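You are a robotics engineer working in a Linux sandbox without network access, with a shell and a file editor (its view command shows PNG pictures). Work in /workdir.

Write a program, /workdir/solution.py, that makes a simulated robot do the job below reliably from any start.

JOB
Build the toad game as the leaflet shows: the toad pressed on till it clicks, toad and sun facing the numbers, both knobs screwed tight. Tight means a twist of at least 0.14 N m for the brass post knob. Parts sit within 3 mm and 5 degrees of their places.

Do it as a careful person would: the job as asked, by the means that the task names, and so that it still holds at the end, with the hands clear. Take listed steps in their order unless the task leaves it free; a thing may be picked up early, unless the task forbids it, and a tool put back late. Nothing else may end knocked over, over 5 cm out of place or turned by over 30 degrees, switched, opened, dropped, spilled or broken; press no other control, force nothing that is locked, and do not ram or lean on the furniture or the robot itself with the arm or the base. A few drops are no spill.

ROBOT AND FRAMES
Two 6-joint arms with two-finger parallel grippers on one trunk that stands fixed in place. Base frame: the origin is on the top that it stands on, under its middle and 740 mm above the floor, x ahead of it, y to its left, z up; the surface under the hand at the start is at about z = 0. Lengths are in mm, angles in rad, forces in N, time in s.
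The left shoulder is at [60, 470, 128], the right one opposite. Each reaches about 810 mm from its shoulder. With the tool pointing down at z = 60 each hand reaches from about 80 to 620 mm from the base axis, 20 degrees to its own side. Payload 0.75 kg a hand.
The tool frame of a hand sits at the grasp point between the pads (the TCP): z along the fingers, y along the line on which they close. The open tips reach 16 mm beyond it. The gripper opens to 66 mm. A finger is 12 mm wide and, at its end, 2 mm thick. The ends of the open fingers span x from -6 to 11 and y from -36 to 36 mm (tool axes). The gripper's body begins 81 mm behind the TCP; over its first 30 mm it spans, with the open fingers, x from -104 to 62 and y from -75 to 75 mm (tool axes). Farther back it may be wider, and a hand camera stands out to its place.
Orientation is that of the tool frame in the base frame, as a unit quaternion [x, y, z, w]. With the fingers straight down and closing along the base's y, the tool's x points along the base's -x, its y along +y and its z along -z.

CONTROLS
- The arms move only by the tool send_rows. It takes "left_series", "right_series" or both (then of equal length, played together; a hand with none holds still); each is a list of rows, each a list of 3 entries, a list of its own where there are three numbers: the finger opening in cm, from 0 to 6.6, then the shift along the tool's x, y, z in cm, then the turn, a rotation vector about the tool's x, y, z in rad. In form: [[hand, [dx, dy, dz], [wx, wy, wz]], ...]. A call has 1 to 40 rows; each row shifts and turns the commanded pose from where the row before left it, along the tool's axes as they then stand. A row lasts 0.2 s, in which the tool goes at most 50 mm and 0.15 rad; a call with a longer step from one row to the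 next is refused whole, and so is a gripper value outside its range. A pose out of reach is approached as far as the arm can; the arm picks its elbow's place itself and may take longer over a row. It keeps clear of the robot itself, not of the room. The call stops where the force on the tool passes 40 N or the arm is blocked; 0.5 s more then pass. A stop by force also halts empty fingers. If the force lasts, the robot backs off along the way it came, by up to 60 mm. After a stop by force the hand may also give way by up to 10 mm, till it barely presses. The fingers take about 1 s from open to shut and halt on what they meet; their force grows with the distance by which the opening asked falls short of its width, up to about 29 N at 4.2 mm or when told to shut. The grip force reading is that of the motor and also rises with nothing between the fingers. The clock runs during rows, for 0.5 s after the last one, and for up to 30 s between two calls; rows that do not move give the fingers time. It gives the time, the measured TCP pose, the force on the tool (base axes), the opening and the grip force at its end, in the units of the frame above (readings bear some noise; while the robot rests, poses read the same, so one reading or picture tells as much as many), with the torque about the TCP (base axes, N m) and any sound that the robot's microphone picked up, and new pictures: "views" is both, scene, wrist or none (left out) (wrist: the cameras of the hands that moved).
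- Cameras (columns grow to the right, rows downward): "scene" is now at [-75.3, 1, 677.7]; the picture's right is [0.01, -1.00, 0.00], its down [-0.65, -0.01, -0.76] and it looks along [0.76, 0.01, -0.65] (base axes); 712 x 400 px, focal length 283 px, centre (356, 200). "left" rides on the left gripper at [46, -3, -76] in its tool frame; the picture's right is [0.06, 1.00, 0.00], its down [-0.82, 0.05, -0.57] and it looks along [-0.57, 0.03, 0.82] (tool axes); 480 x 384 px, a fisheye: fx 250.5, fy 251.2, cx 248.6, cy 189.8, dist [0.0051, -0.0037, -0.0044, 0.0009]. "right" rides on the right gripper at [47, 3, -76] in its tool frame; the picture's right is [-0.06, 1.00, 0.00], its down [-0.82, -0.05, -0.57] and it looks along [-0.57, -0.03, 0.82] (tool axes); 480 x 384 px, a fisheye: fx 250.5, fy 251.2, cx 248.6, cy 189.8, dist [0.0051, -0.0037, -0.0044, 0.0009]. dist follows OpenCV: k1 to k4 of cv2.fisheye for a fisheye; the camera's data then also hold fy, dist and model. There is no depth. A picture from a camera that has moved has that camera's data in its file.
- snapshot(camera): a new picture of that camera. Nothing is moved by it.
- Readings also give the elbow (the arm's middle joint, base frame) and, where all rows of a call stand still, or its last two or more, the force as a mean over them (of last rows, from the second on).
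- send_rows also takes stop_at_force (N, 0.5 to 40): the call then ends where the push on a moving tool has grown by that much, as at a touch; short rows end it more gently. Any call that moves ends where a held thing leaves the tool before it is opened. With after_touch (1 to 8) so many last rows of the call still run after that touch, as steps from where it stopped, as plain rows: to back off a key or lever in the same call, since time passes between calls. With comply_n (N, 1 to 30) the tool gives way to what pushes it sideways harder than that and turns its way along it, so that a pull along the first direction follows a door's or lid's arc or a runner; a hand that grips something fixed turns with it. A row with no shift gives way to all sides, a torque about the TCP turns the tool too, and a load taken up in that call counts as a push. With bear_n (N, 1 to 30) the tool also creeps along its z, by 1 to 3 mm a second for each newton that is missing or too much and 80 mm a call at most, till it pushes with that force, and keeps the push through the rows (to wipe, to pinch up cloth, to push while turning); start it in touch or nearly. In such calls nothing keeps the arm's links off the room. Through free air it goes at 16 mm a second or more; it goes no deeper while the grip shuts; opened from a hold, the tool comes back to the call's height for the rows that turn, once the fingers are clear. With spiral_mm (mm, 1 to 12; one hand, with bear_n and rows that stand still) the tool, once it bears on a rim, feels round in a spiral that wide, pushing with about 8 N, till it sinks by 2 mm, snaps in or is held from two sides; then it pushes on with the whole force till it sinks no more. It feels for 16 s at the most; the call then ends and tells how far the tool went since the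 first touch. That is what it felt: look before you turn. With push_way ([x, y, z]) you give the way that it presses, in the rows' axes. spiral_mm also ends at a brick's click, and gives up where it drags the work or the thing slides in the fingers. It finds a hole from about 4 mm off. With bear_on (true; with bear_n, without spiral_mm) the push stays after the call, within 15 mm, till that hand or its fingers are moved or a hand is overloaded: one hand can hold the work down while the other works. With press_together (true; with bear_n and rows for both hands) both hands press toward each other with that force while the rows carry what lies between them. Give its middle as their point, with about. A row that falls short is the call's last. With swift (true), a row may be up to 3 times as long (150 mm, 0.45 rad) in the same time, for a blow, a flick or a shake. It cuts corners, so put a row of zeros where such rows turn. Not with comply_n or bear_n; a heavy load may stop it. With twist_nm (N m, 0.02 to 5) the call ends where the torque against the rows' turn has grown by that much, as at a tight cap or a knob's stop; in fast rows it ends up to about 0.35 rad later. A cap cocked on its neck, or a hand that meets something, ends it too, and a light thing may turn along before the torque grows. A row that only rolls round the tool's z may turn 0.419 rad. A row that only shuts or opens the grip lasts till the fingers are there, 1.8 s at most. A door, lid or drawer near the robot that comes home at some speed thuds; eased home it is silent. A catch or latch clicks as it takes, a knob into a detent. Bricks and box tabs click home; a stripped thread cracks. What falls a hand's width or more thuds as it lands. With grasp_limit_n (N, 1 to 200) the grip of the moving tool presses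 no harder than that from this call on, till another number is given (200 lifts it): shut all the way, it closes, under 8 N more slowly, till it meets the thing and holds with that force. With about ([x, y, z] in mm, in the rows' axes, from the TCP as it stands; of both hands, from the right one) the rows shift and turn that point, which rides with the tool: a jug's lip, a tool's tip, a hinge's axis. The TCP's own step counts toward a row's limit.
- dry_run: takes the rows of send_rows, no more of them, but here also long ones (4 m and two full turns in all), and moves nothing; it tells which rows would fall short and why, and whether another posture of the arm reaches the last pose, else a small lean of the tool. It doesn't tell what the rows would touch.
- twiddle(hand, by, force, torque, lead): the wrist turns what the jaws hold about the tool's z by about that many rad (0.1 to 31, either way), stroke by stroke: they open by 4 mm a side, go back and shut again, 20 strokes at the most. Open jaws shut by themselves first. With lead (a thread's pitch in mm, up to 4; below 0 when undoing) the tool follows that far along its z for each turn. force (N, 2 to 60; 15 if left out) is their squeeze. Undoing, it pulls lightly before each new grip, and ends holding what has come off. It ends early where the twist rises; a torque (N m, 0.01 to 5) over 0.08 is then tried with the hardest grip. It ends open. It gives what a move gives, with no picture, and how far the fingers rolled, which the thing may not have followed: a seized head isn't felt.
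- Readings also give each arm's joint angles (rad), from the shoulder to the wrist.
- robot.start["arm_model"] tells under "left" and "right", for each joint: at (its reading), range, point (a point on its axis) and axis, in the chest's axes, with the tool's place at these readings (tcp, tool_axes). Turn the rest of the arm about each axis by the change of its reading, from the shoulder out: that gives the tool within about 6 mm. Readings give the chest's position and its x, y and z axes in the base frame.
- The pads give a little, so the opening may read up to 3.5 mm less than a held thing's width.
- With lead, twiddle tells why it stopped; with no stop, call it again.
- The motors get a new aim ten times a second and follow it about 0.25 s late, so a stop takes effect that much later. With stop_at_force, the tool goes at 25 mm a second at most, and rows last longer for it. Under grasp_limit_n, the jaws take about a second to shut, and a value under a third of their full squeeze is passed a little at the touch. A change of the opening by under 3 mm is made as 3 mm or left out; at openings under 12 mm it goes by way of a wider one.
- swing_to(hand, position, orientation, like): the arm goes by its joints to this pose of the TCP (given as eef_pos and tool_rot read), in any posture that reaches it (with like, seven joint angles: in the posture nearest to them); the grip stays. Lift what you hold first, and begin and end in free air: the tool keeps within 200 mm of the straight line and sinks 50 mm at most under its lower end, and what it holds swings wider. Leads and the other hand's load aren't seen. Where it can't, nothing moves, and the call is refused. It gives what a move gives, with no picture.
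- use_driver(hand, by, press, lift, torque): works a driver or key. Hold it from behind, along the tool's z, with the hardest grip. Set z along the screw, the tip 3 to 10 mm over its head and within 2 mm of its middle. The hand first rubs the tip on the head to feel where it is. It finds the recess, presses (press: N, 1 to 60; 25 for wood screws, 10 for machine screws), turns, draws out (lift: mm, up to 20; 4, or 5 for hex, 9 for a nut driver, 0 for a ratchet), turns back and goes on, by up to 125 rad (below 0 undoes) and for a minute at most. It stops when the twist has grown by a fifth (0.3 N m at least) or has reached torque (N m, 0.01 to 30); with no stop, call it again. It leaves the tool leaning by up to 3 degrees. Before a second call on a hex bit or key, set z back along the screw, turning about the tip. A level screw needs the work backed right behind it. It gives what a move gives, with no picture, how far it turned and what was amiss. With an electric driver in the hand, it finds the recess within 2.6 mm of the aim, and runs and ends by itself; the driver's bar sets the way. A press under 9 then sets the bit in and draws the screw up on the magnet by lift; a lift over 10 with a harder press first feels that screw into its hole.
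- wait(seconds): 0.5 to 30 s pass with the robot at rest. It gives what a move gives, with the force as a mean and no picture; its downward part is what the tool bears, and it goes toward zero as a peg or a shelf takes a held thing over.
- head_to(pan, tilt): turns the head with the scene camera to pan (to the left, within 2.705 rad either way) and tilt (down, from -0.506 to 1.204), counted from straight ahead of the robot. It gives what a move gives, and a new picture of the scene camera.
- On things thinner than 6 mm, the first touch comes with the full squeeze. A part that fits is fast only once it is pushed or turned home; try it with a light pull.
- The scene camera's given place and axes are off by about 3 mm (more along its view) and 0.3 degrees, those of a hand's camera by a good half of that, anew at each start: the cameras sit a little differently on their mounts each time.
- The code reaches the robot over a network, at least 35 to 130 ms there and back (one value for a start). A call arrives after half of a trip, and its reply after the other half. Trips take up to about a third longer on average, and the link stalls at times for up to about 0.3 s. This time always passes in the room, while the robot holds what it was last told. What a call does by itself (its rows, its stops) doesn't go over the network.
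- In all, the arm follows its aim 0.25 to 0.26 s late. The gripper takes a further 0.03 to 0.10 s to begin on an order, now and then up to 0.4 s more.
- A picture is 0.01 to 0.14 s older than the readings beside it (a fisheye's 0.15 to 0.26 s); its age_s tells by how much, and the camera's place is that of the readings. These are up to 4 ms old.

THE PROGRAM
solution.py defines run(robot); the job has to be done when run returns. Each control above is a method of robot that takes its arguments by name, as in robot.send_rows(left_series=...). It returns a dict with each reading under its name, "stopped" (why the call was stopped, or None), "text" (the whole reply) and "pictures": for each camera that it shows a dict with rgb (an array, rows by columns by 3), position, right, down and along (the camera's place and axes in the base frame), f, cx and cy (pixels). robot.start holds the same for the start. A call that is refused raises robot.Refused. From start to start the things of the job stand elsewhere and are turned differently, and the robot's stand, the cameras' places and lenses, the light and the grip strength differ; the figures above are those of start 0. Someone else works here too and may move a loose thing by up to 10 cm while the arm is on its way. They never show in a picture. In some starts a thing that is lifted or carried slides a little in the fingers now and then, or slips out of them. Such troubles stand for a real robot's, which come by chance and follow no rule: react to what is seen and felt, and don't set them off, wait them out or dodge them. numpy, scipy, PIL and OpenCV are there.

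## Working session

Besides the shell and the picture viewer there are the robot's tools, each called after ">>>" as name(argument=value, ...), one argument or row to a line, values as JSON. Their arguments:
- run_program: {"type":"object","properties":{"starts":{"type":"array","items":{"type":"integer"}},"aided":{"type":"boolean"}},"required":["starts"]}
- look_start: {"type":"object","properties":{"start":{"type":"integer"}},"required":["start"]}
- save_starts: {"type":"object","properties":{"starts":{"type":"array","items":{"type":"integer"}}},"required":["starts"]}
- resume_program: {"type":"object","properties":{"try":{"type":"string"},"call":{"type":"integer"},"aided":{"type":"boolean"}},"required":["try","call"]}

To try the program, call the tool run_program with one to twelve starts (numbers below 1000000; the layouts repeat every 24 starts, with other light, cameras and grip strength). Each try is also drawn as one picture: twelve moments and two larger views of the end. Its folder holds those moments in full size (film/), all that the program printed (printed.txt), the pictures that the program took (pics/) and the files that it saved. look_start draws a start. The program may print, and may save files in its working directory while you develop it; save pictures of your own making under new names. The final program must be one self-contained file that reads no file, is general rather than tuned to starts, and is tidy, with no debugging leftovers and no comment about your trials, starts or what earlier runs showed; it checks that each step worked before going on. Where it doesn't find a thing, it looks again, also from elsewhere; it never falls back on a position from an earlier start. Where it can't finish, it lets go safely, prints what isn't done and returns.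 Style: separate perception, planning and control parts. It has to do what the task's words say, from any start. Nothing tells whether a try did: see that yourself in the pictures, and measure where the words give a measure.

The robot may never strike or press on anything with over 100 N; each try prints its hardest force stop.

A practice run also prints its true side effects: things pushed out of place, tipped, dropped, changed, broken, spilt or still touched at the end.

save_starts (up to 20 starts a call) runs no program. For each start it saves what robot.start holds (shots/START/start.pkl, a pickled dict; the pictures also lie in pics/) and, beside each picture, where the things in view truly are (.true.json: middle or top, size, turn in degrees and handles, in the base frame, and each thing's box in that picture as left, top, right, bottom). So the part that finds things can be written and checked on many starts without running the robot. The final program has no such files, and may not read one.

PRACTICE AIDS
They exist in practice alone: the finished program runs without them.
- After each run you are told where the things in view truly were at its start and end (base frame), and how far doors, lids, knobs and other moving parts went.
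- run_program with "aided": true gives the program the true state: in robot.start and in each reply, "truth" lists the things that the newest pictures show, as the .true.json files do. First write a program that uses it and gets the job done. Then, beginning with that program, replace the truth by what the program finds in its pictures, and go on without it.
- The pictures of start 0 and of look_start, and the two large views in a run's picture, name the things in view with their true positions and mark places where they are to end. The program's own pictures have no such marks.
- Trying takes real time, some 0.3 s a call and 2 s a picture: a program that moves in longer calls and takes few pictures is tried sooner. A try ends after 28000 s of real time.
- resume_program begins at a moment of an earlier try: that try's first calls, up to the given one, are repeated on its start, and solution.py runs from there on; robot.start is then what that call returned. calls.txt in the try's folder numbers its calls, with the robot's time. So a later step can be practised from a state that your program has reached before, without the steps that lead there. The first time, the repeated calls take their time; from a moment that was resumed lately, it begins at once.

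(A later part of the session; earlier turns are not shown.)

```bash
cd /workdir; cat src/c_vision.py
```

```text
# =============================================================================
# PERCEPTION: pictures, and models fitted to their edges and colours
# =============================================================================
# Ranges of log(red / green), log(blue / green) and log(green), each taken relative to the table top.
COLOURS = {
    "wood": ((0.11, 0.62), (-0.6, 0.15), (-4.0, -0.25)), "pale": ((0.06, 0.5), (-0.6, -0.04), (-2.0, 0.4)),
    "red": ((0.5, 2.5), (-0.6, 0.35), (-4.0, 0.0)), "green": ((-1.2, -0.25), (-0.5, 0.15), (-3.0, 0.3)),
    "brass": ((-0.1, 0.45), (-3.0, -0.33), (-2.5, 0.5)), "yellow": ((-0.1, 0.3), (-3.0, -0.38), (-1.6, 0.5)),
    "cream": ((-0.06, 0.12), (-0.25, 0.06), (-1.1, 0.5)), "grey": ((-0.2, 0.0), (0.07, 0.32), (-1.2, 0.2)),
}


class Picture:
    """One picture with its lens; points are given in the camera's frame (right, down, along)."""

    def __init__(self, data):
        self.rgb = np.asarray(data["rgb"])
        self.height, self.width = self.rgb.shape[:2]
        self.focal = np.array([data["f"], data.get("fy", data["f"])], float)
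        self.middle = np.array([data["cx"], data["cy"]], float) - 0.5
        self.lens = np.asarray(data["dist"], float) if data.get("model") == "fisheye" else None
        axes = Rotation.from_matrix(np.c_[data["right"], data["down"], data["along"]]).as_matrix()
        self.reported = pose(axes, data["position"])
        tone = np.sqrt(self.rgb.astype(np.float32) / 255 + 0.02)
        self.tone = cv2.GaussianBlur(tone, (0, 0), 0.6)
        self.white = np.array([190.0, 172.0, 140.0])
        self._maps = {}

    def colour_map(self, colour):
        """How well each pixel fits a colour, from 0 to 1."""
        if colour not in self._maps:
            red, green, blue = np.log((cv2.GaussianBlur(self.rgb.astype(np.float32), (0, 0), 0.7) + 2) / self.white).T
            fits = [np.clip(0.5 + np.minimum(value - low, high - value) / fade, 0, 1)
                    for value, (low, high), fade in zip((red - green, blue - green, green), COLOURS[colour], (0.08, 0.1, 0.3))]
            self._maps[colour] = np.ascontiguousarray(np.prod(fits, axis=0).T, np.float32)
        return self._maps[colour]

    def edge_maps(self, blur):
        """For eight directions, by how much each pixel is more of an edge than its surroundings."""
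        if blur not in self._maps:
            smooth = cv2.GaussianBlur(self.tone, (0, 0), 0.6)
            gx, gy = (cv2.Sobel(smooth, cv2.CV_32F, dx, 1 - dx, scale=1 / 8) for dx in (1, 0))
            xx, xy, yy = (gx * gx).mean(2), (gx * gy).mean(2), (gy * gy).mean(2)
            angle, strength = 0.5 * np.arctan2(2 * xy, xx - yy), (xx + yy) / (xx + yy + 0.015 ** 2)
            layers = [(strength * np.cos(angle - k * math.pi / 8) ** 8).astype(np.float32) for k in range(8)]
            self._maps[blur] = np.array([cv2.GaussianBlur(a, (0, 0), blur) - cv2.GaussianBlur(a, (0, 0), 3 * blur + 2) for a in layers]) * blur
        return self._maps[blur]

    def _bend(self, angle):
        k, square = self.lens, angle * angle
        return angle * (1 + square * (k[0] + square * (k[1] + square * (k[2] + square * k[3]))))

    def project(self, points):
        if self.lens is None:
            return points[..., :2] / np.maximum(points[..., 2:], 1.0) * self.focal + self.middle
        side = np.maximum(np.hypot(points[..., 0], points[..., 1]), 1e-9)
        bent = self._bend(np.minimum(np.arctan2(side, points[..., 2]), 1.7))
        return points[..., :2] * (bent / side)[..., None] * self.focal + self.middle

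    def rays(self, pixels):
        plane = (np.asarray(pixels, float) - self.middle) / self.focal
        if self.lens is None:
            return unit(np.concatenate([plane, np.ones_like(plane[..., :1])], axis=-1))
        bent = np.maximum(np.linalg.norm(plane, axis=-1, keepdims=True), 1e-9)
        angle = bent.copy()
        for _ in range(4):
            angle += bent - self._bend(angle)
        return np.concatenate([plane / bent * np.sin(angle), np.cos(angle)], axis=-1)

    def slopes(self, points):
        """How the pixels change with the points: n x 2 x 3."""
        here = self.project(points)
        return np.stack([(self.project(points + 0.01 * axis) - here) / 0.01 for axis in np.eye(3)], axis=-1)

    def grid(self, step):
        """Every so many pixels, as rows by columns by 2."""
        return np.stack(np.meshgrid(np.arange(0, self.width, step), np.arange(0, self.height, step)), axis=-1) + (step - 1) / 2

    def contains(self, pixels, margin=3):
        inside = np.all((pixels >= margin) & (pixels <= np.array([self.width, self.height]) - 1 - margin), axis=-1)
        if self.lens is None:
            return inside
        return inside & (np.linalg.norm(pixels - self.middle, axis=-1) < 262 - margin)


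def lookup(image, pixels):
    """The image at the pixels (... x 2), interpolated."""
    grid = pixels.reshape(-1, 2).astype(np.float32)
    count = len(grid)
    grid = np.resize(grid, (count // 512 + 1, 512, 2)) if count else np.zeros((1, 512, 2), np.float32)
    values = cv2.remap(image, grid, None, cv2.INTER_LINEAR, borderMode=cv2.BORDER_REPLICATE)
    return values.reshape(-1, *image.shape[2:])[:count].reshape(pixels.shape[:-1] + image.shape[2:])


class Link:
    """A pose that a fit may change; it is drawn back to its home."""

    def __init__(self, T):
        self.T, self.home = T.copy(), T.copy()
        self.covariance = np.zeros((6, 6))

    def set(self, T):
        self.T, self.home = T.copy(), T.copy()

    def accept(self, looseness):
        """Moves the home to where a fit has put the link, along the axes on which it is loose."""
        loose = np.r_[np.broadcast_to(looseness[0], 3) > 0.4, np.broadcast_to(looseness[1], 3) > 0.4]
        self.home = self.home @ step_pose(step_between(self.home, self.T) * loose)


def chain_pose(chain):
    return functools.reduce(np.matmul, [link.T for link in chain], np.eye(4))


class Item:
    """A shape at the end of a chain of links."""

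    def __init__(self, shape, chain):
        self.shape, self.chain = shape, list(chain)

    @property
    def T(self):
        return chain_pose(self.chain)


class View:
    """A picture, the links to its camera, the items that may show in it, where it is blind, and its loose links."""

    def __init__(self, picture, chain, items=(), blind=None, free=()):
        self.picture, self.chain, self.items, self.free = picture, list(chain), list(items), dict(free)
        self.blind = np.zeros((picture.height, picture.width), np.uint8) if blind is None else blind

    @property
    def T(self):
        return chain_pose(self.chain)

    def pixels(self, points):
        return self.picture.project(apply(inv(self.T), points))

    def first_hits(self, rays, items):
        """For rays from the camera (base axes), how many of their lengths away the nearest of some items lies."""
        eye, nearest = self.T[:3, 3], np.full(len(rays), np.inf)
        for item in items:
            back = inv(item.T)
            nearest = np.minimum(nearest, item.shape.hit(apply(back, eye), rays @ back[:3, :3].T))
        return nearest

    def in_sight(self, points):
        """Which points of the base frame the picture shows."""
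        local = apply(inv(self.T), points)
        pixels = self.picture.project(local)
        shown = self.picture.contains(pixels) & (local[:, 2] > 5) & (lookup(self.blind, pixels) == 0)
        rays = points[shown] - self.T[:3, 3]
        shown[shown] = self.first_hits(rays, self.items) > 1 - 0.6 / np.linalg.norm(rays, axis=1)
        return shown

    def shows_well(self, points):
        """Which points of the ground a small thing would be seen on, whole and from near enough."""
        near = np.linalg.norm(points - self.T[:3, 3], axis=1) < 1.5 * self.picture.focal[0]
        return near & self.in_sight(points + 4 * EZ) & self.in_sight(points + 30 * EZ)

    def depth_map(self, items, step=3):
        """How far each pixel sees among some items; 0 where the picture is blind."""
        grid = self.picture.grid(step)
        depth = self.first_hits(self.picture.rays(grid.reshape(-1, 2)) @ self.T[:3, :3].T, items).reshape(grid.shape[:2])
        depth = np.where(self.picture.contains(grid), depth, 0).repeat(step, 0).repeat(step, 1)
        return np.where(self.blind, 0, depth[:self.picture.height, :self.picture.width])

    def room_for(self, item):
        """How far each pixel sees without an item; 0 where it shows another thing of the same shape."""
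        others = [other for other in self.items if other is not item]
        twins = self.depth_map([other for other in others if other.shape is item.shape])
        return np.where(ndimage.minimum_filter(np.where(twins > 0, twins, np.inf), 5) < np.inf, 0, self.depth_map(others))

    def edges(self, item):
        """The item's visible edge points: their index and the number of pixels that each stands for."""
        shape = item.shape
        to_camera = inv(self.T) @ item.T
        sight = unit(inv(to_camera)[:3, 3] - shape.point)
        a, b = np.sum(sight * shape.normal_a, axis=1), np.sum(sight * shape.normal_b, axis=1)
        index = np.flatnonzero(np.where(shape.soft, a * b < 0, (a > 0) | (b > 0)))
        index = index[self.in_sight(apply(item.T, shape.point[index] + 0.1 * (shape.normal_a[index] + shape.normal_b[index])))]
        ends = [self.picture.project(apply(to_camera, shape.point[index] + k * shape.direction[index])) for k in (0, 1)]
        return index, np.linalg.norm(ends[1] - ends[0], axis=1) * shape.length[index]

    def colour_share(self, item):
        """How well the item's visible skin has its colours, and how many pixels it covers."""
        shape, T = item.shape, item.T
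        stride = len(shape.skin) // 600 + 1
        skin, normal, colours = shape.skin[::stride], shape.skin_normal[::stride], shape.skin_colour[::stride]
        sight = apply(inv(T), self.T[:3, 3]) - skin
        facing = np.sum(unit(sight) * normal, axis=1)
        shown = (facing > 0.15) & np.isin(colours, list(COLOURS))
        shown[shown] = self.in_sight(apply(T, skin[shown] + 0.3 * normal[shown]))
        area = stride * facing * (2 * shape.spacing * self.picture.focal[0]) ** 2 / np.sum(sight ** 2, axis=1)
        pixels = self.pixels(apply(T, skin))
        good = sum(area[mine] @ lookup(self.picture.colour_map(colour), pixels[mine])
                   for colour in set(colours[shown]) for mine in [shown & (colours == colour)])
        return good / max(area[shown].sum(), 1e-9), area[shown].sum()


class EdgeMatch:
    """The edges of a picture that lie near the edge points of one item."""
    CANDIDATES = 4

    def __init__(self, view, item):
        self.view, self.item = view, item
        self.index, self.extent = view.edges(item)
        self.points = item.shape.point[self.index]

    def seek(self, reach):
        view = self.view
        to_camera = inv(view.T) @ self.item.T
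        self.origin = view.picture.project(apply(to_camera, self.points))
        tangent = unit(view.picture.project(apply(to_camera, self.points + self.item.shape.direction[self.index])) - self.origin)
        self.normal = np.c_[-tangent[:, 1], tangent[:, 0]]
        offsets = np.arange(-reach - 1.5, reach + 1.6, 0.5)
        line = self.origin[:, None] + offsets[:, None] * self.normal[:, None]
        profile = sum(lookup(view.picture.tone, line + k * tangent[:, None]) for k in (-1.5, 0, 1.5)) / 3
        slope = np.sqrt(np.mean((profile[:, 2:] - profile[:, :-2]) ** 2, axis=2))
        before, here, after = slope[:, :-2], slope[:, 1:-1], slope[:, 2:]
        strength = np.where((here > before) & (here >= after), here, 0)
        place = offsets[2:-2] + 0.25 * (before - after) / np.minimum(before - 2 * here + after, -1e-9)
        best = np.argsort(-strength, axis=1)[:, :self.CANDIDATES]
        strength = np.take_along_axis(strength, best, 1)
        self.offset = np.where(strength > 0, np.take_along_axis(place, best, 1), 0)
        self.trust = strength ** 2 / (strength ** 2 + 0.012 ** 2) * np.sqrt(np.minimum(strength / 0.05, 1))

    def residuals(self, spread):
        """For each point: the way to the edge in pixels, how much it counts, and the point in the camera's frame."""
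        local = apply(inv(self.view.T) @ self.item.T, self.points)
        misses = self.offset - np.sum((self.view.picture.project(local) - self.origin) * self.normal, axis=1)[:, None]
        shares = self.trust * np.exp(-0.5 * (misses / spread) ** 2)
        total = shares.sum(1)
        return (shares * misses).sum(1) / (total + 1e-9), total / (total + 0.15), local

    def borne_out(self):
        """The length in pixels of the item's edges that the picture bears out."""
        return float(self.residuals(0.7)[1] @ self.extent) / 0.87


def link_slopes(chain, sign, world, pull, columns, jacobian):
    """Adds how the residuals change with each free link of a chain."""
    T = np.eye(4)
    for link in chain:
        T = T @ link.T
        if link in columns:
            rows = np.c_[pull @ T[:3, :3], np.cross(world - T[:3, 3], pull) @ T[:3, :3]]
            jacobian[:, columns[link]:columns[link] + 6] += sign * rows


COARSE_FIT, FINE_FIT = (4.0, 2.8, 1.8, 1.1, 0.7), (2.0, 1.1, 0.7)


def fit(sightings, free, spreads=FINE_FIT):
    """Moves the free links so that the items' edges meet those in the pictures.

    Sightings pair a view with an item; `free` tells for each link how far it may stray from its home,
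    in mm and in degrees about its own axes. The spreads are the pixel tolerances of the rounds.
    """
    columns = {link: 6 * k for k, link in enumerate(free)}
    stiffness = np.concatenate([np.r_[np.broadcast_to(mm, 3), np.broadcast_to(deg, 3) * DEG] for mm, deg in free.values()]) ** -2.0
    for k, spread in enumerate(spreads):
        if k == 0 or spread == 1.1:
            matches = [EdgeMatch(view, item) for view, item in sightings]
        for match in matches:
            match.seek(math.ceil(2.5 * spread))
        for _ in range(3):
            hessian = np.diag(stiffness)
            push = stiffness * np.concatenate([step_between(link.T, link.home) for link in free])
            for match in matches:
                if not len(match.points):
                    continue
                miss, share, local = match.residuals(spread)
                camera = match.view.T
                pull = np.einsum("ni,nij->nj", match.normal, match.view.picture.slopes(local)) @ camera[:3, :3].T
                jacobian = np.zeros((len(miss), len(push)))
                link_slopes(match.item.chain, 1, apply(camera, local), pull, columns, jacobian)
                link_slopes(match.view.chain, -1, apply(camera, local), pull, columns, jacobian)
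                weighted = jacobian.T * (share * match.extent / (10 * spread ** 2))
                hessian += weighted @ jacobian
                push += weighted @ miss
            covariance = np.linalg.inv(hessian)
            step = covariance @ push
            for link, column in columns.items():
                link.T = link.T @ step_pose(step[column:column + 6])
                link.covariance = covariance[column:column + 6, column:column + 6]
    return matches


def support(matches):
    """The share of the visible edges that the pictures bear out; little that is visible counts for little."""
    return sum(match.borne_out() for match in matches) / (sum(match.extent.sum() for match in matches) + 12)


def pose_scores(picture, depth, shape, poses, count, blur):
    """For poses of a shape in the camera's frame: the sums of its edge and colour fits, and of their weights."""
    def seen(points):
        local = apply(poses, points).astype(np.float32)
        pixels = picture.project(local)
        column = np.clip(pixels[..., 0] + 0.5, 0, picture.width - 1).astype(int)
        row = np.clip(pixels[..., 1] + 0.5, 0, picture.height - 1).astype(int)
        return local, pixels, row, column, (local[..., 2] > 5) & (np.linalg.norm(local, axis=-1) < depth[row, column] + 5)

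    def facing(points, normals):
        return eyes @ normals.T - np.sum(points * normals, axis=1)

    eyes, random, sums = inv(poses)[:, :3, 3], np.random.default_rng(0), np.zeros((4, len(poses)))
    odds = shape.length * np.where(shape.soft, 0.5, 1)
    k = random.choice(len(odds), count * (4 if shape.soft.mean() > 0.5 else 1), p=odds / odds.sum())
    local, pixels, row, column, shown = seen(shape.point[k])
    a, b = facing(shape.point[k], shape.normal_a[k]), facing(shape.point[k], shape.normal_b[k])
    weight = shown * np.where(shape.soft[k], 2.0 * (a * b < 0), (a > 0) | (b > 0))
    along = picture.project(local + shape.direction[k] @ np.swapaxes(poses[:, :3, :3], 1, 2)) - pixels
    layer = np.round(np.arctan2(along[..., 1], along[..., 0]) * 8 / math.pi + 4).astype(int) % 8
    sums[0], sums[1] = np.sum(weight * picture.edge_maps(blur)[layer, row, column], axis=1), weight.sum(1)
    for colour in set(shape.skin_colour) & set(COLOURS):
        mine = np.flatnonzero(shape.skin_colour == colour)
        k = random.choice(mine, math.ceil(count * len(mine) / len(shape.skin)))
        _, _, row, column, shown = seen(shape.skin[k])
        weight = shown * np.maximum(facing(shape.skin[k], shape.skin_normal[k]), 0) / np.linalg.norm(eyes, axis=1)[:, None]
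        sums[2] += np.sum(weight * picture.colour_map(colour)[row, column], axis=1)
        sums[3] += weight.sum(1)
    return sums


def best_poses(views, item, poses, keep, blur=1.6):
    """Those of many poses of an item that suit the views best, no two of them alike."""
    shape, depths = item.shape, [view.room_for(item) for view in views]
    for count, survivors in ((24, len(poses) // 12 + 300), (90, 300), (400, 300)):
        sums = np.hstack([sum(pose_scores(view.picture, depth, shape, inv(view.T) @ poses[k:k + 1500], count, blur)
                              for view, depth in zip(views, depths)) for k in range(0, len(poses), 1500)])
        scores = sums[0] / (sums[1] + 0.08 * count) + 0.8 * sums[2] / (sums[3] + 0.02 * count)
        poses = poses[np.argsort(-scores)[:survivors]]
    chosen, corners = [], np.array(list(itertools.product(*zip(shape.low, shape.high))))
    while len(poses) and len(chosen) < keep:
        chosen.append(poses[0])
        apart = np.min([np.linalg.norm(apply(poses, corners) - apply(poses[0] @ S, corners), axis=-1).max(1) for S in shape.symmetries], axis=0)
        poses = poses[apart > 5 + 0.08 * shape.radius]
    return chosen
```

```bash
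cd /workdir; cat src/d_scene.py
```

```text
# How far a fit may move a thing: mm along and degrees about its own axes.
FLAT = ((30, 30, 0.02), (0.01, 0.01, 15))
SETTLED = ((2.5, 2.5, 0.02), (0.01, 0.01, 1.5))
RESTING, LEANING, FAST = (4.0, 5.0), (2.5, 2.0), (0.02, 0.02)
FURNITURE = ("cabinet", "board tray", "deck tray")
# The ways in which a small thing may lie on a spot.
RESTS = {
    "knob": np.eye(4), "wheel": turns(EZ, 10, 0, 170), "toad": turns(EZ, 12),
    "bridge": combos(turns(EZ, 10), [np.eye(4), shift(0, 18, 7.3) @ turn(EX, 94 * DEG)]),
}
# Where each small thing is looked for first: ranges of x and y.
HAUNTS = {"bridge": ((500, 740), (130, 520)), **dict.fromkeys(("toad", "wheel", "knob"), ((420, 720), (-550, -110)))}


class Grip:
    """What carries a held thing: the pads of a hand, between which it may slide and turn a little."""
    PLAY = ((2.5, 0.5, 2.5), (1.2, 4.0, 1.2))

    def __init__(self, arm):
        self.arm, self.link, self.width = arm, Link(shift(*PAD)), arm.opening

    @property
    def chain(self):
        return self.arm.chain + [self.link]

    @property
    def free(self):
        return {self.link: self.PLAY, **self.arm.free}


class Thing:
    """A thing of the job; its link leads from what carries it: the base, another thing or a grip."""

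    def __init__(self, kind, T=np.eye(4), carrier=None):
        self.kind, self.shape = kind, SHAPES[kind]
        self.link, self.carrier, self.looseness = Link(T), carrier, SETTLED

    @property
    def chain(self):
        return ([] if self.carrier is None else self.carrier.chain) + [self.link]

    @property
    def T(self):
        return chain_pose(self.chain)

    @property
    def middle(self):
        return apply(self.T, self.shape.centre)

    @property
    def free(self):
        return {self.link: self.looseness, **({} if self.carrier is None else self.carrier.free)}

    @property
    def held(self):
        return isinstance(self.carrier, Grip)

    @property
    def in_hand(self):
        """The pose of a held thing in the tool's frame."""
        return self.carrier.link.T @ self.link.T

    def as_now(self):
        """The thing as a picture shows it: if it is held, a twin that stays behind when the arm moves on."""
        if not self.held:
            return self
        twin = copy.copy(self)
        twin.carrier = copy.copy(self.carrier)
        twin.carrier.arm = copy.copy(self.carrier.arm)
        return twin

    def put(self, T):
        self.link.set(inv(chain_pose(self.chain[:-1])) @ T)

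    def pass_to(self, carrier, looseness):
        T, self.carrier, self.looseness = self.T, carrier, looseness
        self.put(T)


def grid_poses(xs, ys, step):
    return combos(slide(EX, span(*xs, step)), slide(EY, span(*ys, step)))


class Scene:
    """What is known of the things on the table."""

    def __init__(self):
        self.things = []

    def all(self, *kinds):
        return [thing for thing in self.things if thing.kind in kinds]

    def one(self, kind):
        return self.all(kind)[0]

    def balance(self, view):
        """Takes the colour of the bare table as the picture's white, if enough of it shows."""
        points = grid_poses((100, 690), (-560, 560), 16)[:, :3, 3] + 0.5 * EZ
        colours = lookup(view.picture.rgb, view.pixels(points[view.in_sight(points)])).astype(float) + 2
        red, blue = np.log(colours[:, 0] / colours[:, 1]), np.log(colours[:, 2] / colours[:, 1])
        colours = colours[(np.abs(red - 0.11) < 0.14) & (np.abs(blue + 0.22) < 0.14) & (colours[:, 1] > 80)]
        if len(colours) >= 25:
            view.picture.white = np.median(colours / colours[:, 1:2], axis=0) * np.percentile(colours[:, 1], 60)

    @staticmethod
    def evidence(views, thing):
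        """How well the views bear out a thing's pose: the shares of its edges and of its colours."""
        matches = [EdgeMatch(view, thing) for view in views]
        for match in matches:
            match.seek(2)
        shares, areas = np.transpose([view.colour_share(thing) for view in views])
        plain = thing.kind in ("bridge", "leaflet", "board tray", "deck tray")
        return support(matches), 1.0 if plain else shares @ areas / (areas.sum() + 5)

    def locate(self, thing, views, poses, looseness=FLAT, keep=4):
        """Puts a thing at the best of many poses (base frame), fitted to the views; returns the evidence for it."""
        for view in views:
            view.items += [] if thing in view.items else [thing]
        trials = []
        for T in best_poses(views, thing, poses, keep):
            thing.put(T)
            fit([(view, thing) for view in views], {thing.link: looseness}, COARSE_FIT[1:])
            thing.link.accept(looseness)
            trials.append((self.evidence(views, thing), thing.link.home))
        evidence, T = max(trials, key=lambda trial: trial[0][0] + 0.6 * trial[0][1])
        thing.link.set(T)
        return evidence

    def ground(self, points):
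        """The height of the flat surface that lies on top at each point, and the thing that it belongs to."""
        heights, owners = np.zeros(len(points)), np.full(len(points), None)
        for thing in self.all(*FURNITURE, "deck"):
            local, slab = apply(inv(thing.T), points), thing.shape.solids[0].corners
            top = thing.T[2, 3] + slab[:, 2].max()
            over = np.all(np.abs(local[:, :2]) < slab[:, :2].max(0), axis=1) & (heights < top) & (not thing.held)
            heights[over], owners[over] = top, thing
        return heights, owners

    def spots(self, xs, ys, step, without=()):
        """Points of the ground within a rectangle on which nothing known stands."""
        points = grid_poses(xs, ys, step)[:, :3, 3]
        points[:, 2] = self.ground(points)[0]
        for thing in self.things:
            if thing not in without:
                points = points[thing.shape.depth(apply(inv(thing.T), points + 9 * EZ)) > 2]
        return points

    def search(self, thing, views, spots):
        """Looks for a small thing at many spots, in each way that it may lie; returns whether it was found."""
        if thing.kind != "bridge":
            colour = "yellow" if thing.kind == "wheel" else "brass"
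            middles, hints = spots + thing.shape.centre[2] * EZ, np.zeros(len(spots))
            for view in views:
                near = cv2.dilate(view.picture.colour_map(colour), np.ones((5, 5), np.uint8))
                hints = np.maximum(hints, lookup(near, view.pixels(middles)) * view.in_sight(middles))
            spots = spots[hints > 0.4]
        if not len(spots):
            return False
        poses = combos(np.array([pose(position=spot) for spot in spots]), RESTS[thing.kind])
        edges, colours = self.locate(thing, views, poses, RESTING, keep=6)
        self.set_down(thing)
        return edges > 0.55 and colours > 0.45

    def set_down(self, thing):
        """Lets a thing rest on what lies under it: quite flat, if it nearly is."""
        heights, owners = self.ground(thing.middle[None])
        level = tilt_of(thing.T) < 3 * DEG and abs(thing.T[2, 3] - heights[0]) < 2.5
        if level:
            thing.put(flat(*thing.T[:2, 3], yaw_of(thing.T), heights[0]))
        thing.pass_to(owners[0], SETTLED if level else LEANING)

    def find_large_things(self, view):
        """Finds the cabinet, the deck, the trays and the leaflet in a view of the whole table."""
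        def find(kind, *factors):
            thing = Thing(kind)
            edges, colours = self.locate(thing, [view], combos(*factors), keep=6)
            if edges < 0.55 or colours < 0.35:
                raise Trouble(f"the {kind} was not found")
            self.things.append(thing)
            return thing

        self.things = []
        find("cabinet", grid_poses((380, 640), (-160, 160), 9), turns(EZ, 5))
        deck = find("deck", grid_poses((360, 600), (-450, -150), 8), turns(EZ, 5), shift(z=DECK_REST_Z))
        tray = find("deck tray", deck.T, grid_poses((-12, 12), (-68, -32), 4), turns(EZ, 2, -6, 6), shift(z=-DECK_REST_Z))
        deck.pass_to(tray, SETTLED)
        find("leaflet", grid_poses((130, 260), (-220, 220), 7), turns(EZ, 3, 60, 120))
        tray = find("full board tray", grid_poses((420, 600), (180, 440), 7), turns(EZ, 4, 40, 140))
        tray.kind, tray.shape = "board tray", SHAPES["board tray"]
        boards = [Thing(kind, shift(0, y, TRAY_Z), tray) for kind, ys in RACKS.items() for y in ys]
        self.things += boards
        view.items += boards

    @staticmethod
    def orient(view, landmark, link, reach_deg):
        """Turns a link of the view's camera, which may be off by some degrees, till a landmark fits."""
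        camera, start, trials = view.T, link.T, []
        pan, roll = span(-reach_deg, reach_deg, 0.6) * DEG, span(-reach_deg, reach_deg, 1.5) * DEG
        poses = combos(camera, turn(EX, pan), turn(EY, pan), turn(EZ, roll), inv(camera) @ landmark.T)
        before = chain_pose(view.chain[:view.chain.index(link)])
        for T in best_poses([view], landmark, poses, keep=4, blur=2.2):
            link.T = inv(before) @ landmark.T @ inv(T) @ before @ start
            trials.append((support(fit([(view, landmark)], {link: (15, reach_deg)}, COARSE_FIT)), link.T))
            link.T = start
        quality, link.T = max(trials, key=lambda trial: trial[0])
        return quality

    def sightings(self, views, reach=520):
        """The pairs of a view and a thing that lies near enough before its camera."""
        pairs = []
        for view in views:
            for thing in (item for item in view.items if isinstance(item, Thing) and item.kind != "leaflet"):
                local = apply(inv(view.T), thing.middle)
                near = view.picture.lens is None or norm(local) < min(reach, 12 * thing.shape.radius)
                if near and local[2] > -thing.shape.radius:
                    pairs.append((view, thing))
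        return pairs

    def refine(self, views, spreads=FINE_FIT, loose=()):
        """Fits the cameras and the things in sight to the views; `loose` frees more links, or frees them more."""
        sightings, free = self.sightings(views), {}
        for owner in [*views, *(thing for _, thing in sightings)]:
            free.update(owner.free)
        matches = fit(sightings, {**free, **dict(loose)}, spreads)
        for _, thing in sightings:
            for link, looseness in thing.free.items():
                link.accept(looseness)
        return matches
```

```bash
cd /workdir; cat src/e_kinematics.py src/f_planner.py
```

```text
# =============================================================================
# PLANNING: kinematics, clearance and paths
# =============================================================================
def balls_along(start, end, radius):
    count = math.ceil(norm(np.subtract(end, start)) / (1.1 * radius)) + 1
    return [(*centre, radius) for centre in np.linspace(start, end, count)]


UPPER_BALLS = np.array(balls_along((0, 0, 70), (0, 0, 260), 25) + balls_along((10, 0, 295), UPPER_ARM, 38))
FOREARM_BALLS = np.array(balls_along((0, 0, 30), (0, 0, 60), 38) + balls_along((0, 0, 90), (0, 0, 180), 25)
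                         + balls_along((0, 0, 210), (0, 0, 300), 38))
BODY_BALLS = np.array(balls_along((0, 0, -170), (0, 0, -130), 38) + balls_along((3, -52, -97), (3, 52, -97), 29)
                      + [(-78, 0, -126, 34), (-48, 0, -126, 22), (50, 0, -79, 17), (32, 0, -82, 13)])
FINGER_BALLS = np.array([(x, 0.1 * (14 - z) + radius, z, radius) for z, xs, radius in (
    (14, (-4, 0.5, 5, 9.5), 1.8), (10, (-4, 1, 6, 10.5), 2.0), (5, (-3.5, 1.5, 6.5, 11), 2.5), (-1, (-3, 4.5, 12), 3.2),
    (-8, (-3, 4.5, 12), 4.0), (-16, (-5, 4, 13), 5.0), (-26, (-7, 4, 15), 6.2), (-38, (-10, 3, 16), 7.8),
    (-52, (-14, 3, 21), 9.5), (-68, (-7, 12), 11.5)) for x in xs])


def finger_balls(opening):
    return np.vstack([(FINGER_BALLS + (0, opening / 2, 0, 0)) * (1, side, 1, 1) for side in SIGNS])


@functools.cache
def shape_balls(shape):
    """Points of a shape's skin and edges, far enough apart to be few."""
    points = np.vstack([shape.corners, shape.point, shape.skin])
    _, first = np.unique(np.round(points / max(7.0, shape.radius / 7)), axis=0, return_index=True)
    return np.c_[points[first], np.zeros(len(first))]


class Figure:
    """An arm as balls: links and body with a safety margin, fingers at an opening, and what they hold."""
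    LINK_MARGIN, BODY_MARGIN = 8.0, 3.0

    def __init__(self, linkage, opening, load=None, grip=None):
        self.linkage = linkage
        hand = [BODY_BALLS + (0, 0, 0, self.BODY_MARGIN), finger_balls(opening)]
        if load is not None:
            balls = shape_balls(load)
            hand.append(np.c_[apply(grip, balls[:, :3]), balls[:, 3]])
        margin = (0, 0, 0, self.LINK_MARGIN)
        self.groups = {1: UPPER_BALLS + margin, 2: FOREARM_BALLS + margin, 6: np.vstack(hand)}
        self.radii = np.concatenate([balls[:, 3] for balls in self.groups.values()])

    def centres(self, q):
        frames = self.linkage.frames(q)
        return np.concatenate([apply(frames[k], balls[:, :3]) for k, balls in self.groups.items()], axis=-2)


class Obstacles:
    """The table, shapes at poses as their boxes, and balls."""
    FAR = 40.0

    def __init__(self, placed, balls=None):
        self.groups = [(inv(T), shape, inv(shape.box_poses)) for shape, T in placed]
        self.balls = balls

    def gaps(self, centres, radii):
        """The free space round each ball, told up to FAR."""
        points, radii = centres.reshape(-1, 3), np.broadcast_to(radii, centres.shape[:-1]).ravel()
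        gaps = np.minimum(points[:, 2] - radii, self.FAR)
        for back, shape, box_backs in self.groups:
            local = apply(back, points)
            outside = np.maximum(np.maximum(shape.low - local, local - shape.high), 0)
            near = np.flatnonzero(np.linalg.norm(outside, axis=1) - radii < gaps)
            if len(near):
                beyond = np.abs(apply(box_backs, local[near])) - shape.box_halves[:, None]
                distance = np.linalg.norm(np.maximum(beyond, 0), axis=2) + np.minimum(beyond.max(2), 0)
                gaps[near] = np.minimum(gaps[near], distance.min(0) - radii[near])
        if self.balls is not None:
            gaps = np.minimum(gaps, (cdist(points, self.balls[:, :3]) - self.balls[:, 3]).min(1) - radii)
        return gaps.reshape(centres.shape[:-1])

    def floor(self, points):
        """The height of the highest surface over or under each point."""
        heights = np.zeros(len(points))
        for back, shape, _ in self.groups:
            tops = apply(back, np.c_[points[:, :2], np.full(len(points), 400.0)])
            for solid in shape.solids:
                enter, leave = solid.crossing(tops, -back[None, :3, 2])
                local = tops - enter[:, None] * back[:3, 2]
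                met = enter < leave
                for x, y, radius, _, _ in shape.holes:
                    met &= np.hypot(local[:, 0] - x, local[:, 1] - y) > radius
                heights[met] = np.maximum(heights[met], 400 - enter[met])
        return heights

    def clearance(self, figure, qs):
        """The least free space round the figure in each posture; -inf for a posture that is nan."""
        qs = np.atleast_2d(qs)
        least = np.full(len(qs), -np.inf)
        valid = np.flatnonzero(np.isfinite(qs).all(1))
        for k in range(0, len(valid), 64):
            batch = valid[k:k + 64]
            least[batch] = self.gaps(figure.centres(qs[batch]), figure.radii).min(1)
        return least


def joint_distance(a, b):
    """About how far the arm's farthest point travels between two postures."""
    return np.linalg.norm((a - b) * JOINT_WEIGHT, axis=-1)


def joint_line(a, b, spacing=10.0):
    return np.linspace(a, b, math.ceil(joint_distance(a, b) / spacing) + 2)


def plan_path(figure, obstacles, start, goal, margin=16.0, rounds=400):
    """Postures from start to goal between which straight joint moves are free; None if none are found.

    The margin fades in from what the two ends have themselves.
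    """
    at_start, at_goal = np.minimum(obstacles.clearance(figure, np.array([start, goal])) - 1.0, margin)

    def free(a, b):
        line = joint_line(a, b)
        needed = np.minimum(margin, np.minimum(at_start + 0.12 * joint_distance(line, start), at_goal + 0.12 * joint_distance(line, goal)))
        return all(np.all(obstacles.clearance(figure, line[k::step]) >= needed[k::step]) for k, step in ((2, 4), (0, 4), (1, 2)))

    def raised(q):
        postures = figure.linkage.joints(np.array([moved(figure.linkage.tool(q), h * EZ) for h in (40, 80, 130)]))
        return [p for p in (*postures, q - (0, 0.12, 0, 0, 0, 0), q - (0, 0.3, 0, 0, 0, 0)) if np.isfinite(p).all()]

    if free(start, goal):
        return [start, goal]
    random = np.random.default_rng(0)
    trees = [[[start]], [[goal]]]
    seeds = [q for pair in itertools.zip_longest(raised(start), raised(goal)) for q in pair if q is not None]
    for k in range(rounds):
        spread = np.array([0.3, 0.25, 0.3, 0.4, 0.3, 0.5]) * (1 + k / 100)
        sample = start + random.random() * (goal - start) + spread * random.normal(size=6) - (0, 0.25, 0, 0, 0, 0)
        sample = seeds[k] if k < len(seeds) else np.clip(sample, JOINT_LOW, JOINT_HIGH)
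        if obstacles.clearance(figure, sample)[0] < min(margin, max(at_start, at_goal)):
            continue
        branches = []
        for tree in trees:
            nearest = sorted(tree, key=lambda branch: joint_distance(branch[-1], sample))[:2]
            branches.append(next((branch + [sample] for branch in nearest if free(branch[-1], sample)), None))
            tree += [branches[-1]] if branches[-1] else []
        if all(branches):
            path, k = branches[0] + branches[1][-2::-1], 0
            while k < len(path) - 2:
                if free(path[k], path[k + 2]):
                    del path[k + 1]
                else:
                    k += 1
            return path
    return None
def edge_information(view, item):
    """What a view would tell of an item's pose: 6 x 6, for shifts and for turns times its radius."""
    index, extent = view.edges(item)
    shape = item.shape
    sight = shape.point[index] - apply(inv(item.T), view.T[:3, 3])
    across = unit(np.cross(shape.direction[index], sight))
    rows = np.c_[across, np.cross(shape.point[index] - shape.centre, across) / shape.radius]
    rows *= view.picture.focal[0] / np.linalg.norm(sight, axis=1)[:, None]
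    return rows.T @ (rows * extent[:, None]) / 10


POST_OPENING, POST_RISE = 44.0, 55.0


def glide(A, B, swing=None, spacing=12.0):
    """Upright poses from A to B; the yaw changes by `swing`, or else the short way."""
    swing = wrap(yaw_of(B) - yaw_of(A)) if swing is None else swing
    count = math.ceil(max(norm(B[:2, 3] - A[:2, 3]), 170 * abs(swing)) / spacing) + 1
    poses = turn(EZ, yaw_of(A) + np.linspace(0, swing, count))
    poses[:, :2, 3] = np.linspace(A[:2, 3], B[:2, 3], count)
    return poses


def leading(flags):
    """How many of the flags along the last axis are true before the first false one."""
    return np.cumprod(flags, axis=-1).sum(-1)


class Planner:
    """Chooses postures, paths and grasps for the arms among the things of the scene."""
    GAZE = 17 * DEG

    def __init__(self, scene, arms):
        self.scene, self.arms = scene, arms

    def other(self, arm):
        return self.arms[arm is self.arms[0]]

    def obstacles(self, arm=None, without=(), later=()):
        """What stands on the table; with an arm, also the other arm and its load, now and in later postures."""
        placed = [(thing.shape, thing.T) for thing in self.scene.things if not thing.held and thing not in without]
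        if arm is None:
            return Obstacles(placed)
        other = self.other(arm)
        figure = other.figure(without)
        return Obstacles(placed, np.vstack([np.c_[figure.centres(q), figure.radii] for q in (other.posture, *later)]))

    def path(self, arm, goal):
        figure, obstacles = arm.figure(), self.obstacles(arm)
        return plan_path(figure, obstacles, arm.posture, goal) if obstacles.clearance(figure, goal)[0] > -2 else None

    def gazes(self, arm, target, distances, lowest_deg, later=()):
        """Postures, clear of everything, in which the hand's camera has a point in the open part of its picture."""
        cameras = combos(pose(position=target), turns(EZ, 24), turns(EY, 13, 90 + lowest_deg, 180), turns(EZ, 30),
                         slide(-EZ, distances), turn(EX, -self.GAZE))
        postures = arm.linkage.joints(cameras @ inv(arm.mount.T))
        postures = postures[np.isfinite(postures).all(1) & (np.abs(postures[:, 3]) < 1.5)]
        postures = postures[np.random.default_rng(0).permutation(len(postures))[:500]]
        return postures[self.obstacles(arm, later=later).clearance(arm.figure(), postures) > 22]

    def viewpoint(self, arm, things, distances, lowest_deg, unlike=(), known=0.0, tries=30):
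        """The posture from which the arm's camera tells most of some things, with a bonus for differing from others."""
        postures = self.gazes(arm, np.mean([thing.middle for thing in things], axis=0), distances, lowest_deg)
        if not len(postures):
            return None
        costs = joint_distance(postures, arm.posture) / 500
        if len(unlike):
            costs = -np.min([np.linalg.norm(postures - q, axis=1) for q in unlike], axis=0) * 3
        order = np.argsort(costs[:4 * tries])[:tries]
        items = self.scene.things + self.other(arm).items()

        def gain(posture):
            view = View(arm.picture, [Link(arm.linkage.tool(posture)), arm.mount], items, arm.blind())
            return np.mean([np.linalg.slogdet(np.eye(6) + known + edge_information(view, thing))[1] for thing in things]) / 2

        return postures[max(order, key=lambda k: gain(postures[k]) - costs[k])]

    def watch_post(self, arm, thing, target, later=(), known=0.0):
        """The posture from which the arm's camera adds most to what is known of a thing and of what lies round a point."""
        near = 85 + thing.shape.radius * 0.7
        postures = self.gazes(arm, target, (near, near + 30, near + 70), 15, later)
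        postures = postures[np.argsort(joint_distance(postures[:150], arm.posture))[:60]]
        items = self.scene.things + self.other(arm).items()

        def gain(posture):
            view = View(arm.picture, [Link(arm.linkage.tool(posture)), arm.mount], items, arm.blind())
            blur = np.trace(np.linalg.inv(np.eye(6) + known + edge_information(view, thing)))
            return -math.log(blur) - joint_distance(posture, arm.posture) / 700

        return max(postures, key=gain, default=None)

    def outlook(self, arm, points):
        """The posture from which the arm's camera sees most of many points of the ground."""
        postures = self.gazes(arm, points.mean(0), (210, 260, 310), 50)[:24]
        items = self.scene.things + self.other(arm).items()

        def seen(posture):
            view = View(arm.picture, [Link(arm.linkage.tool(posture)), arm.mount], items, arm.blind())
            return np.mean(view.shows_well(points)) - joint_distance(posture, arm.posture) / 8000

        return max(postures, key=seen, default=None)

    def crowding(self, poses):
        """For poses of the cabinet: how far it would push into the trays, and three times that for other things."""
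        worst = np.zeros(len(poses))
        for thing in self.scene.things:
            if thing.kind != "cabinet" and thing.carrier is None:
                tray = thing.kind in FURNITURE
                points = apply(thing.T, shape_balls(thing.shape)[:, :3] if thing.kind in RESTS else thing.shape.point[::3])
                points = points[(points[:, 2] < STUD_Z) & (np.abs(points[:, 1] - poses[0, 1, 3]) < 300)]
                if len(points):
                    inside = np.min(SHAPES["cabinet"].high[:2] - np.abs(apply(inv(poses), points)[..., :2]), axis=2).max(1)
                    worst += np.maximum(inside + 2, 0) if tray else 3 * np.maximum(inside + 8, 0)
        return worst

    def cabinet_tracks(self, goal):
        """Tracks along which the cabinet can slide to a goal: to a spot with room, round there, and on; the best first."""
        start, tracks = self.scene.one("cabinet").T, []
        short = wrap(yaw_of(goal) - yaw_of(start))
        spots = [start, goal, *grid_poses((0, 120), (-45, 45), 15) @ goal]
        for swing in (short, short - math.copysign(2 * math.pi, short))[:1 + (abs(short) > 140 * DEG)]:
            options = []
            for spot in spots:
                first, last = (flat(*spot[:2, 3], yaw_of(T)) for T in (start, goal))
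                track = np.vstack([glide(start, first), glide(first, last, swing)[1:], glide(last, goal)[1:]])
                options.append((self.crowding(track[::2]).max() + 0.25 * len(track) + 0.03 * spot[0, 3], track))
            tracks.append(min(options, key=lambda option: option[0])[1])
        return tracks

    def post_grips(self, track):
        """Grips on two posts, one for each arm, with which the cabinet can go farthest along a track; and how far."""
        cabinet, choices = self.scene.one("cabinet"), []
        grips = pinches([shift(*post, POST_Z - 20) for post in POSTS], (0, 90, 180, 270), (0, 20, -20))
        others, everything = self.obstacles(without=[cabinet]), self.obstacles()
        for arm in self.arms:
            figure, tools = Figure(arm.linkage, POST_OPENING), track[None] @ grips[:, None]
            postures, above = (arm.linkage.joints(moved(tools, height * EZ)) for height in (0, POST_RISE))
            steady = np.abs(np.diff(postures, axis=1, prepend=postures[:, :1])).max(2) < 0.35
            steady[:, 0] &= np.minimum(everything.clearance(figure, postures[:, 0]), everything.clearance(figure, above[:, 0])) > 3
            counts = leading(steady & np.isfinite(above).all(2))
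            counts = [leading(others.clearance(figure, q[:count]) > 6) for q, count in zip(postures, counts)]
            choices.append([(count, grip, figure.centres(q[:count]), figure.radii) for count, grip, q in zip(counts, grips, postures) if count > 1])
        best, most = (0, None), 0
        pairs = sorted(itertools.product(*choices), key=lambda pair: -min(pair[0][0], pair[1][0]))
        for (count_a, grip_a, balls_a, radii), (count_b, grip_b, balls_b, _) in pairs:
            lean = 0.5 * (grip_a[2, 2] + grip_b[2, 2] + 2) / (1 - math.cos(20 * DEG))
            if min(count_a, count_b) - lean > most and norm(grip_a[:2, 3] - grip_b[:2, 3]) > 100:
                count = leading([np.min(cdist(a, b) - radii - radii[:, None]) > 12 for a, b in zip(balls_a, balls_b)])
                if count - lean > most:
                    best, most = (count, (grip_a, grip_b)), count - lean
        return best
```

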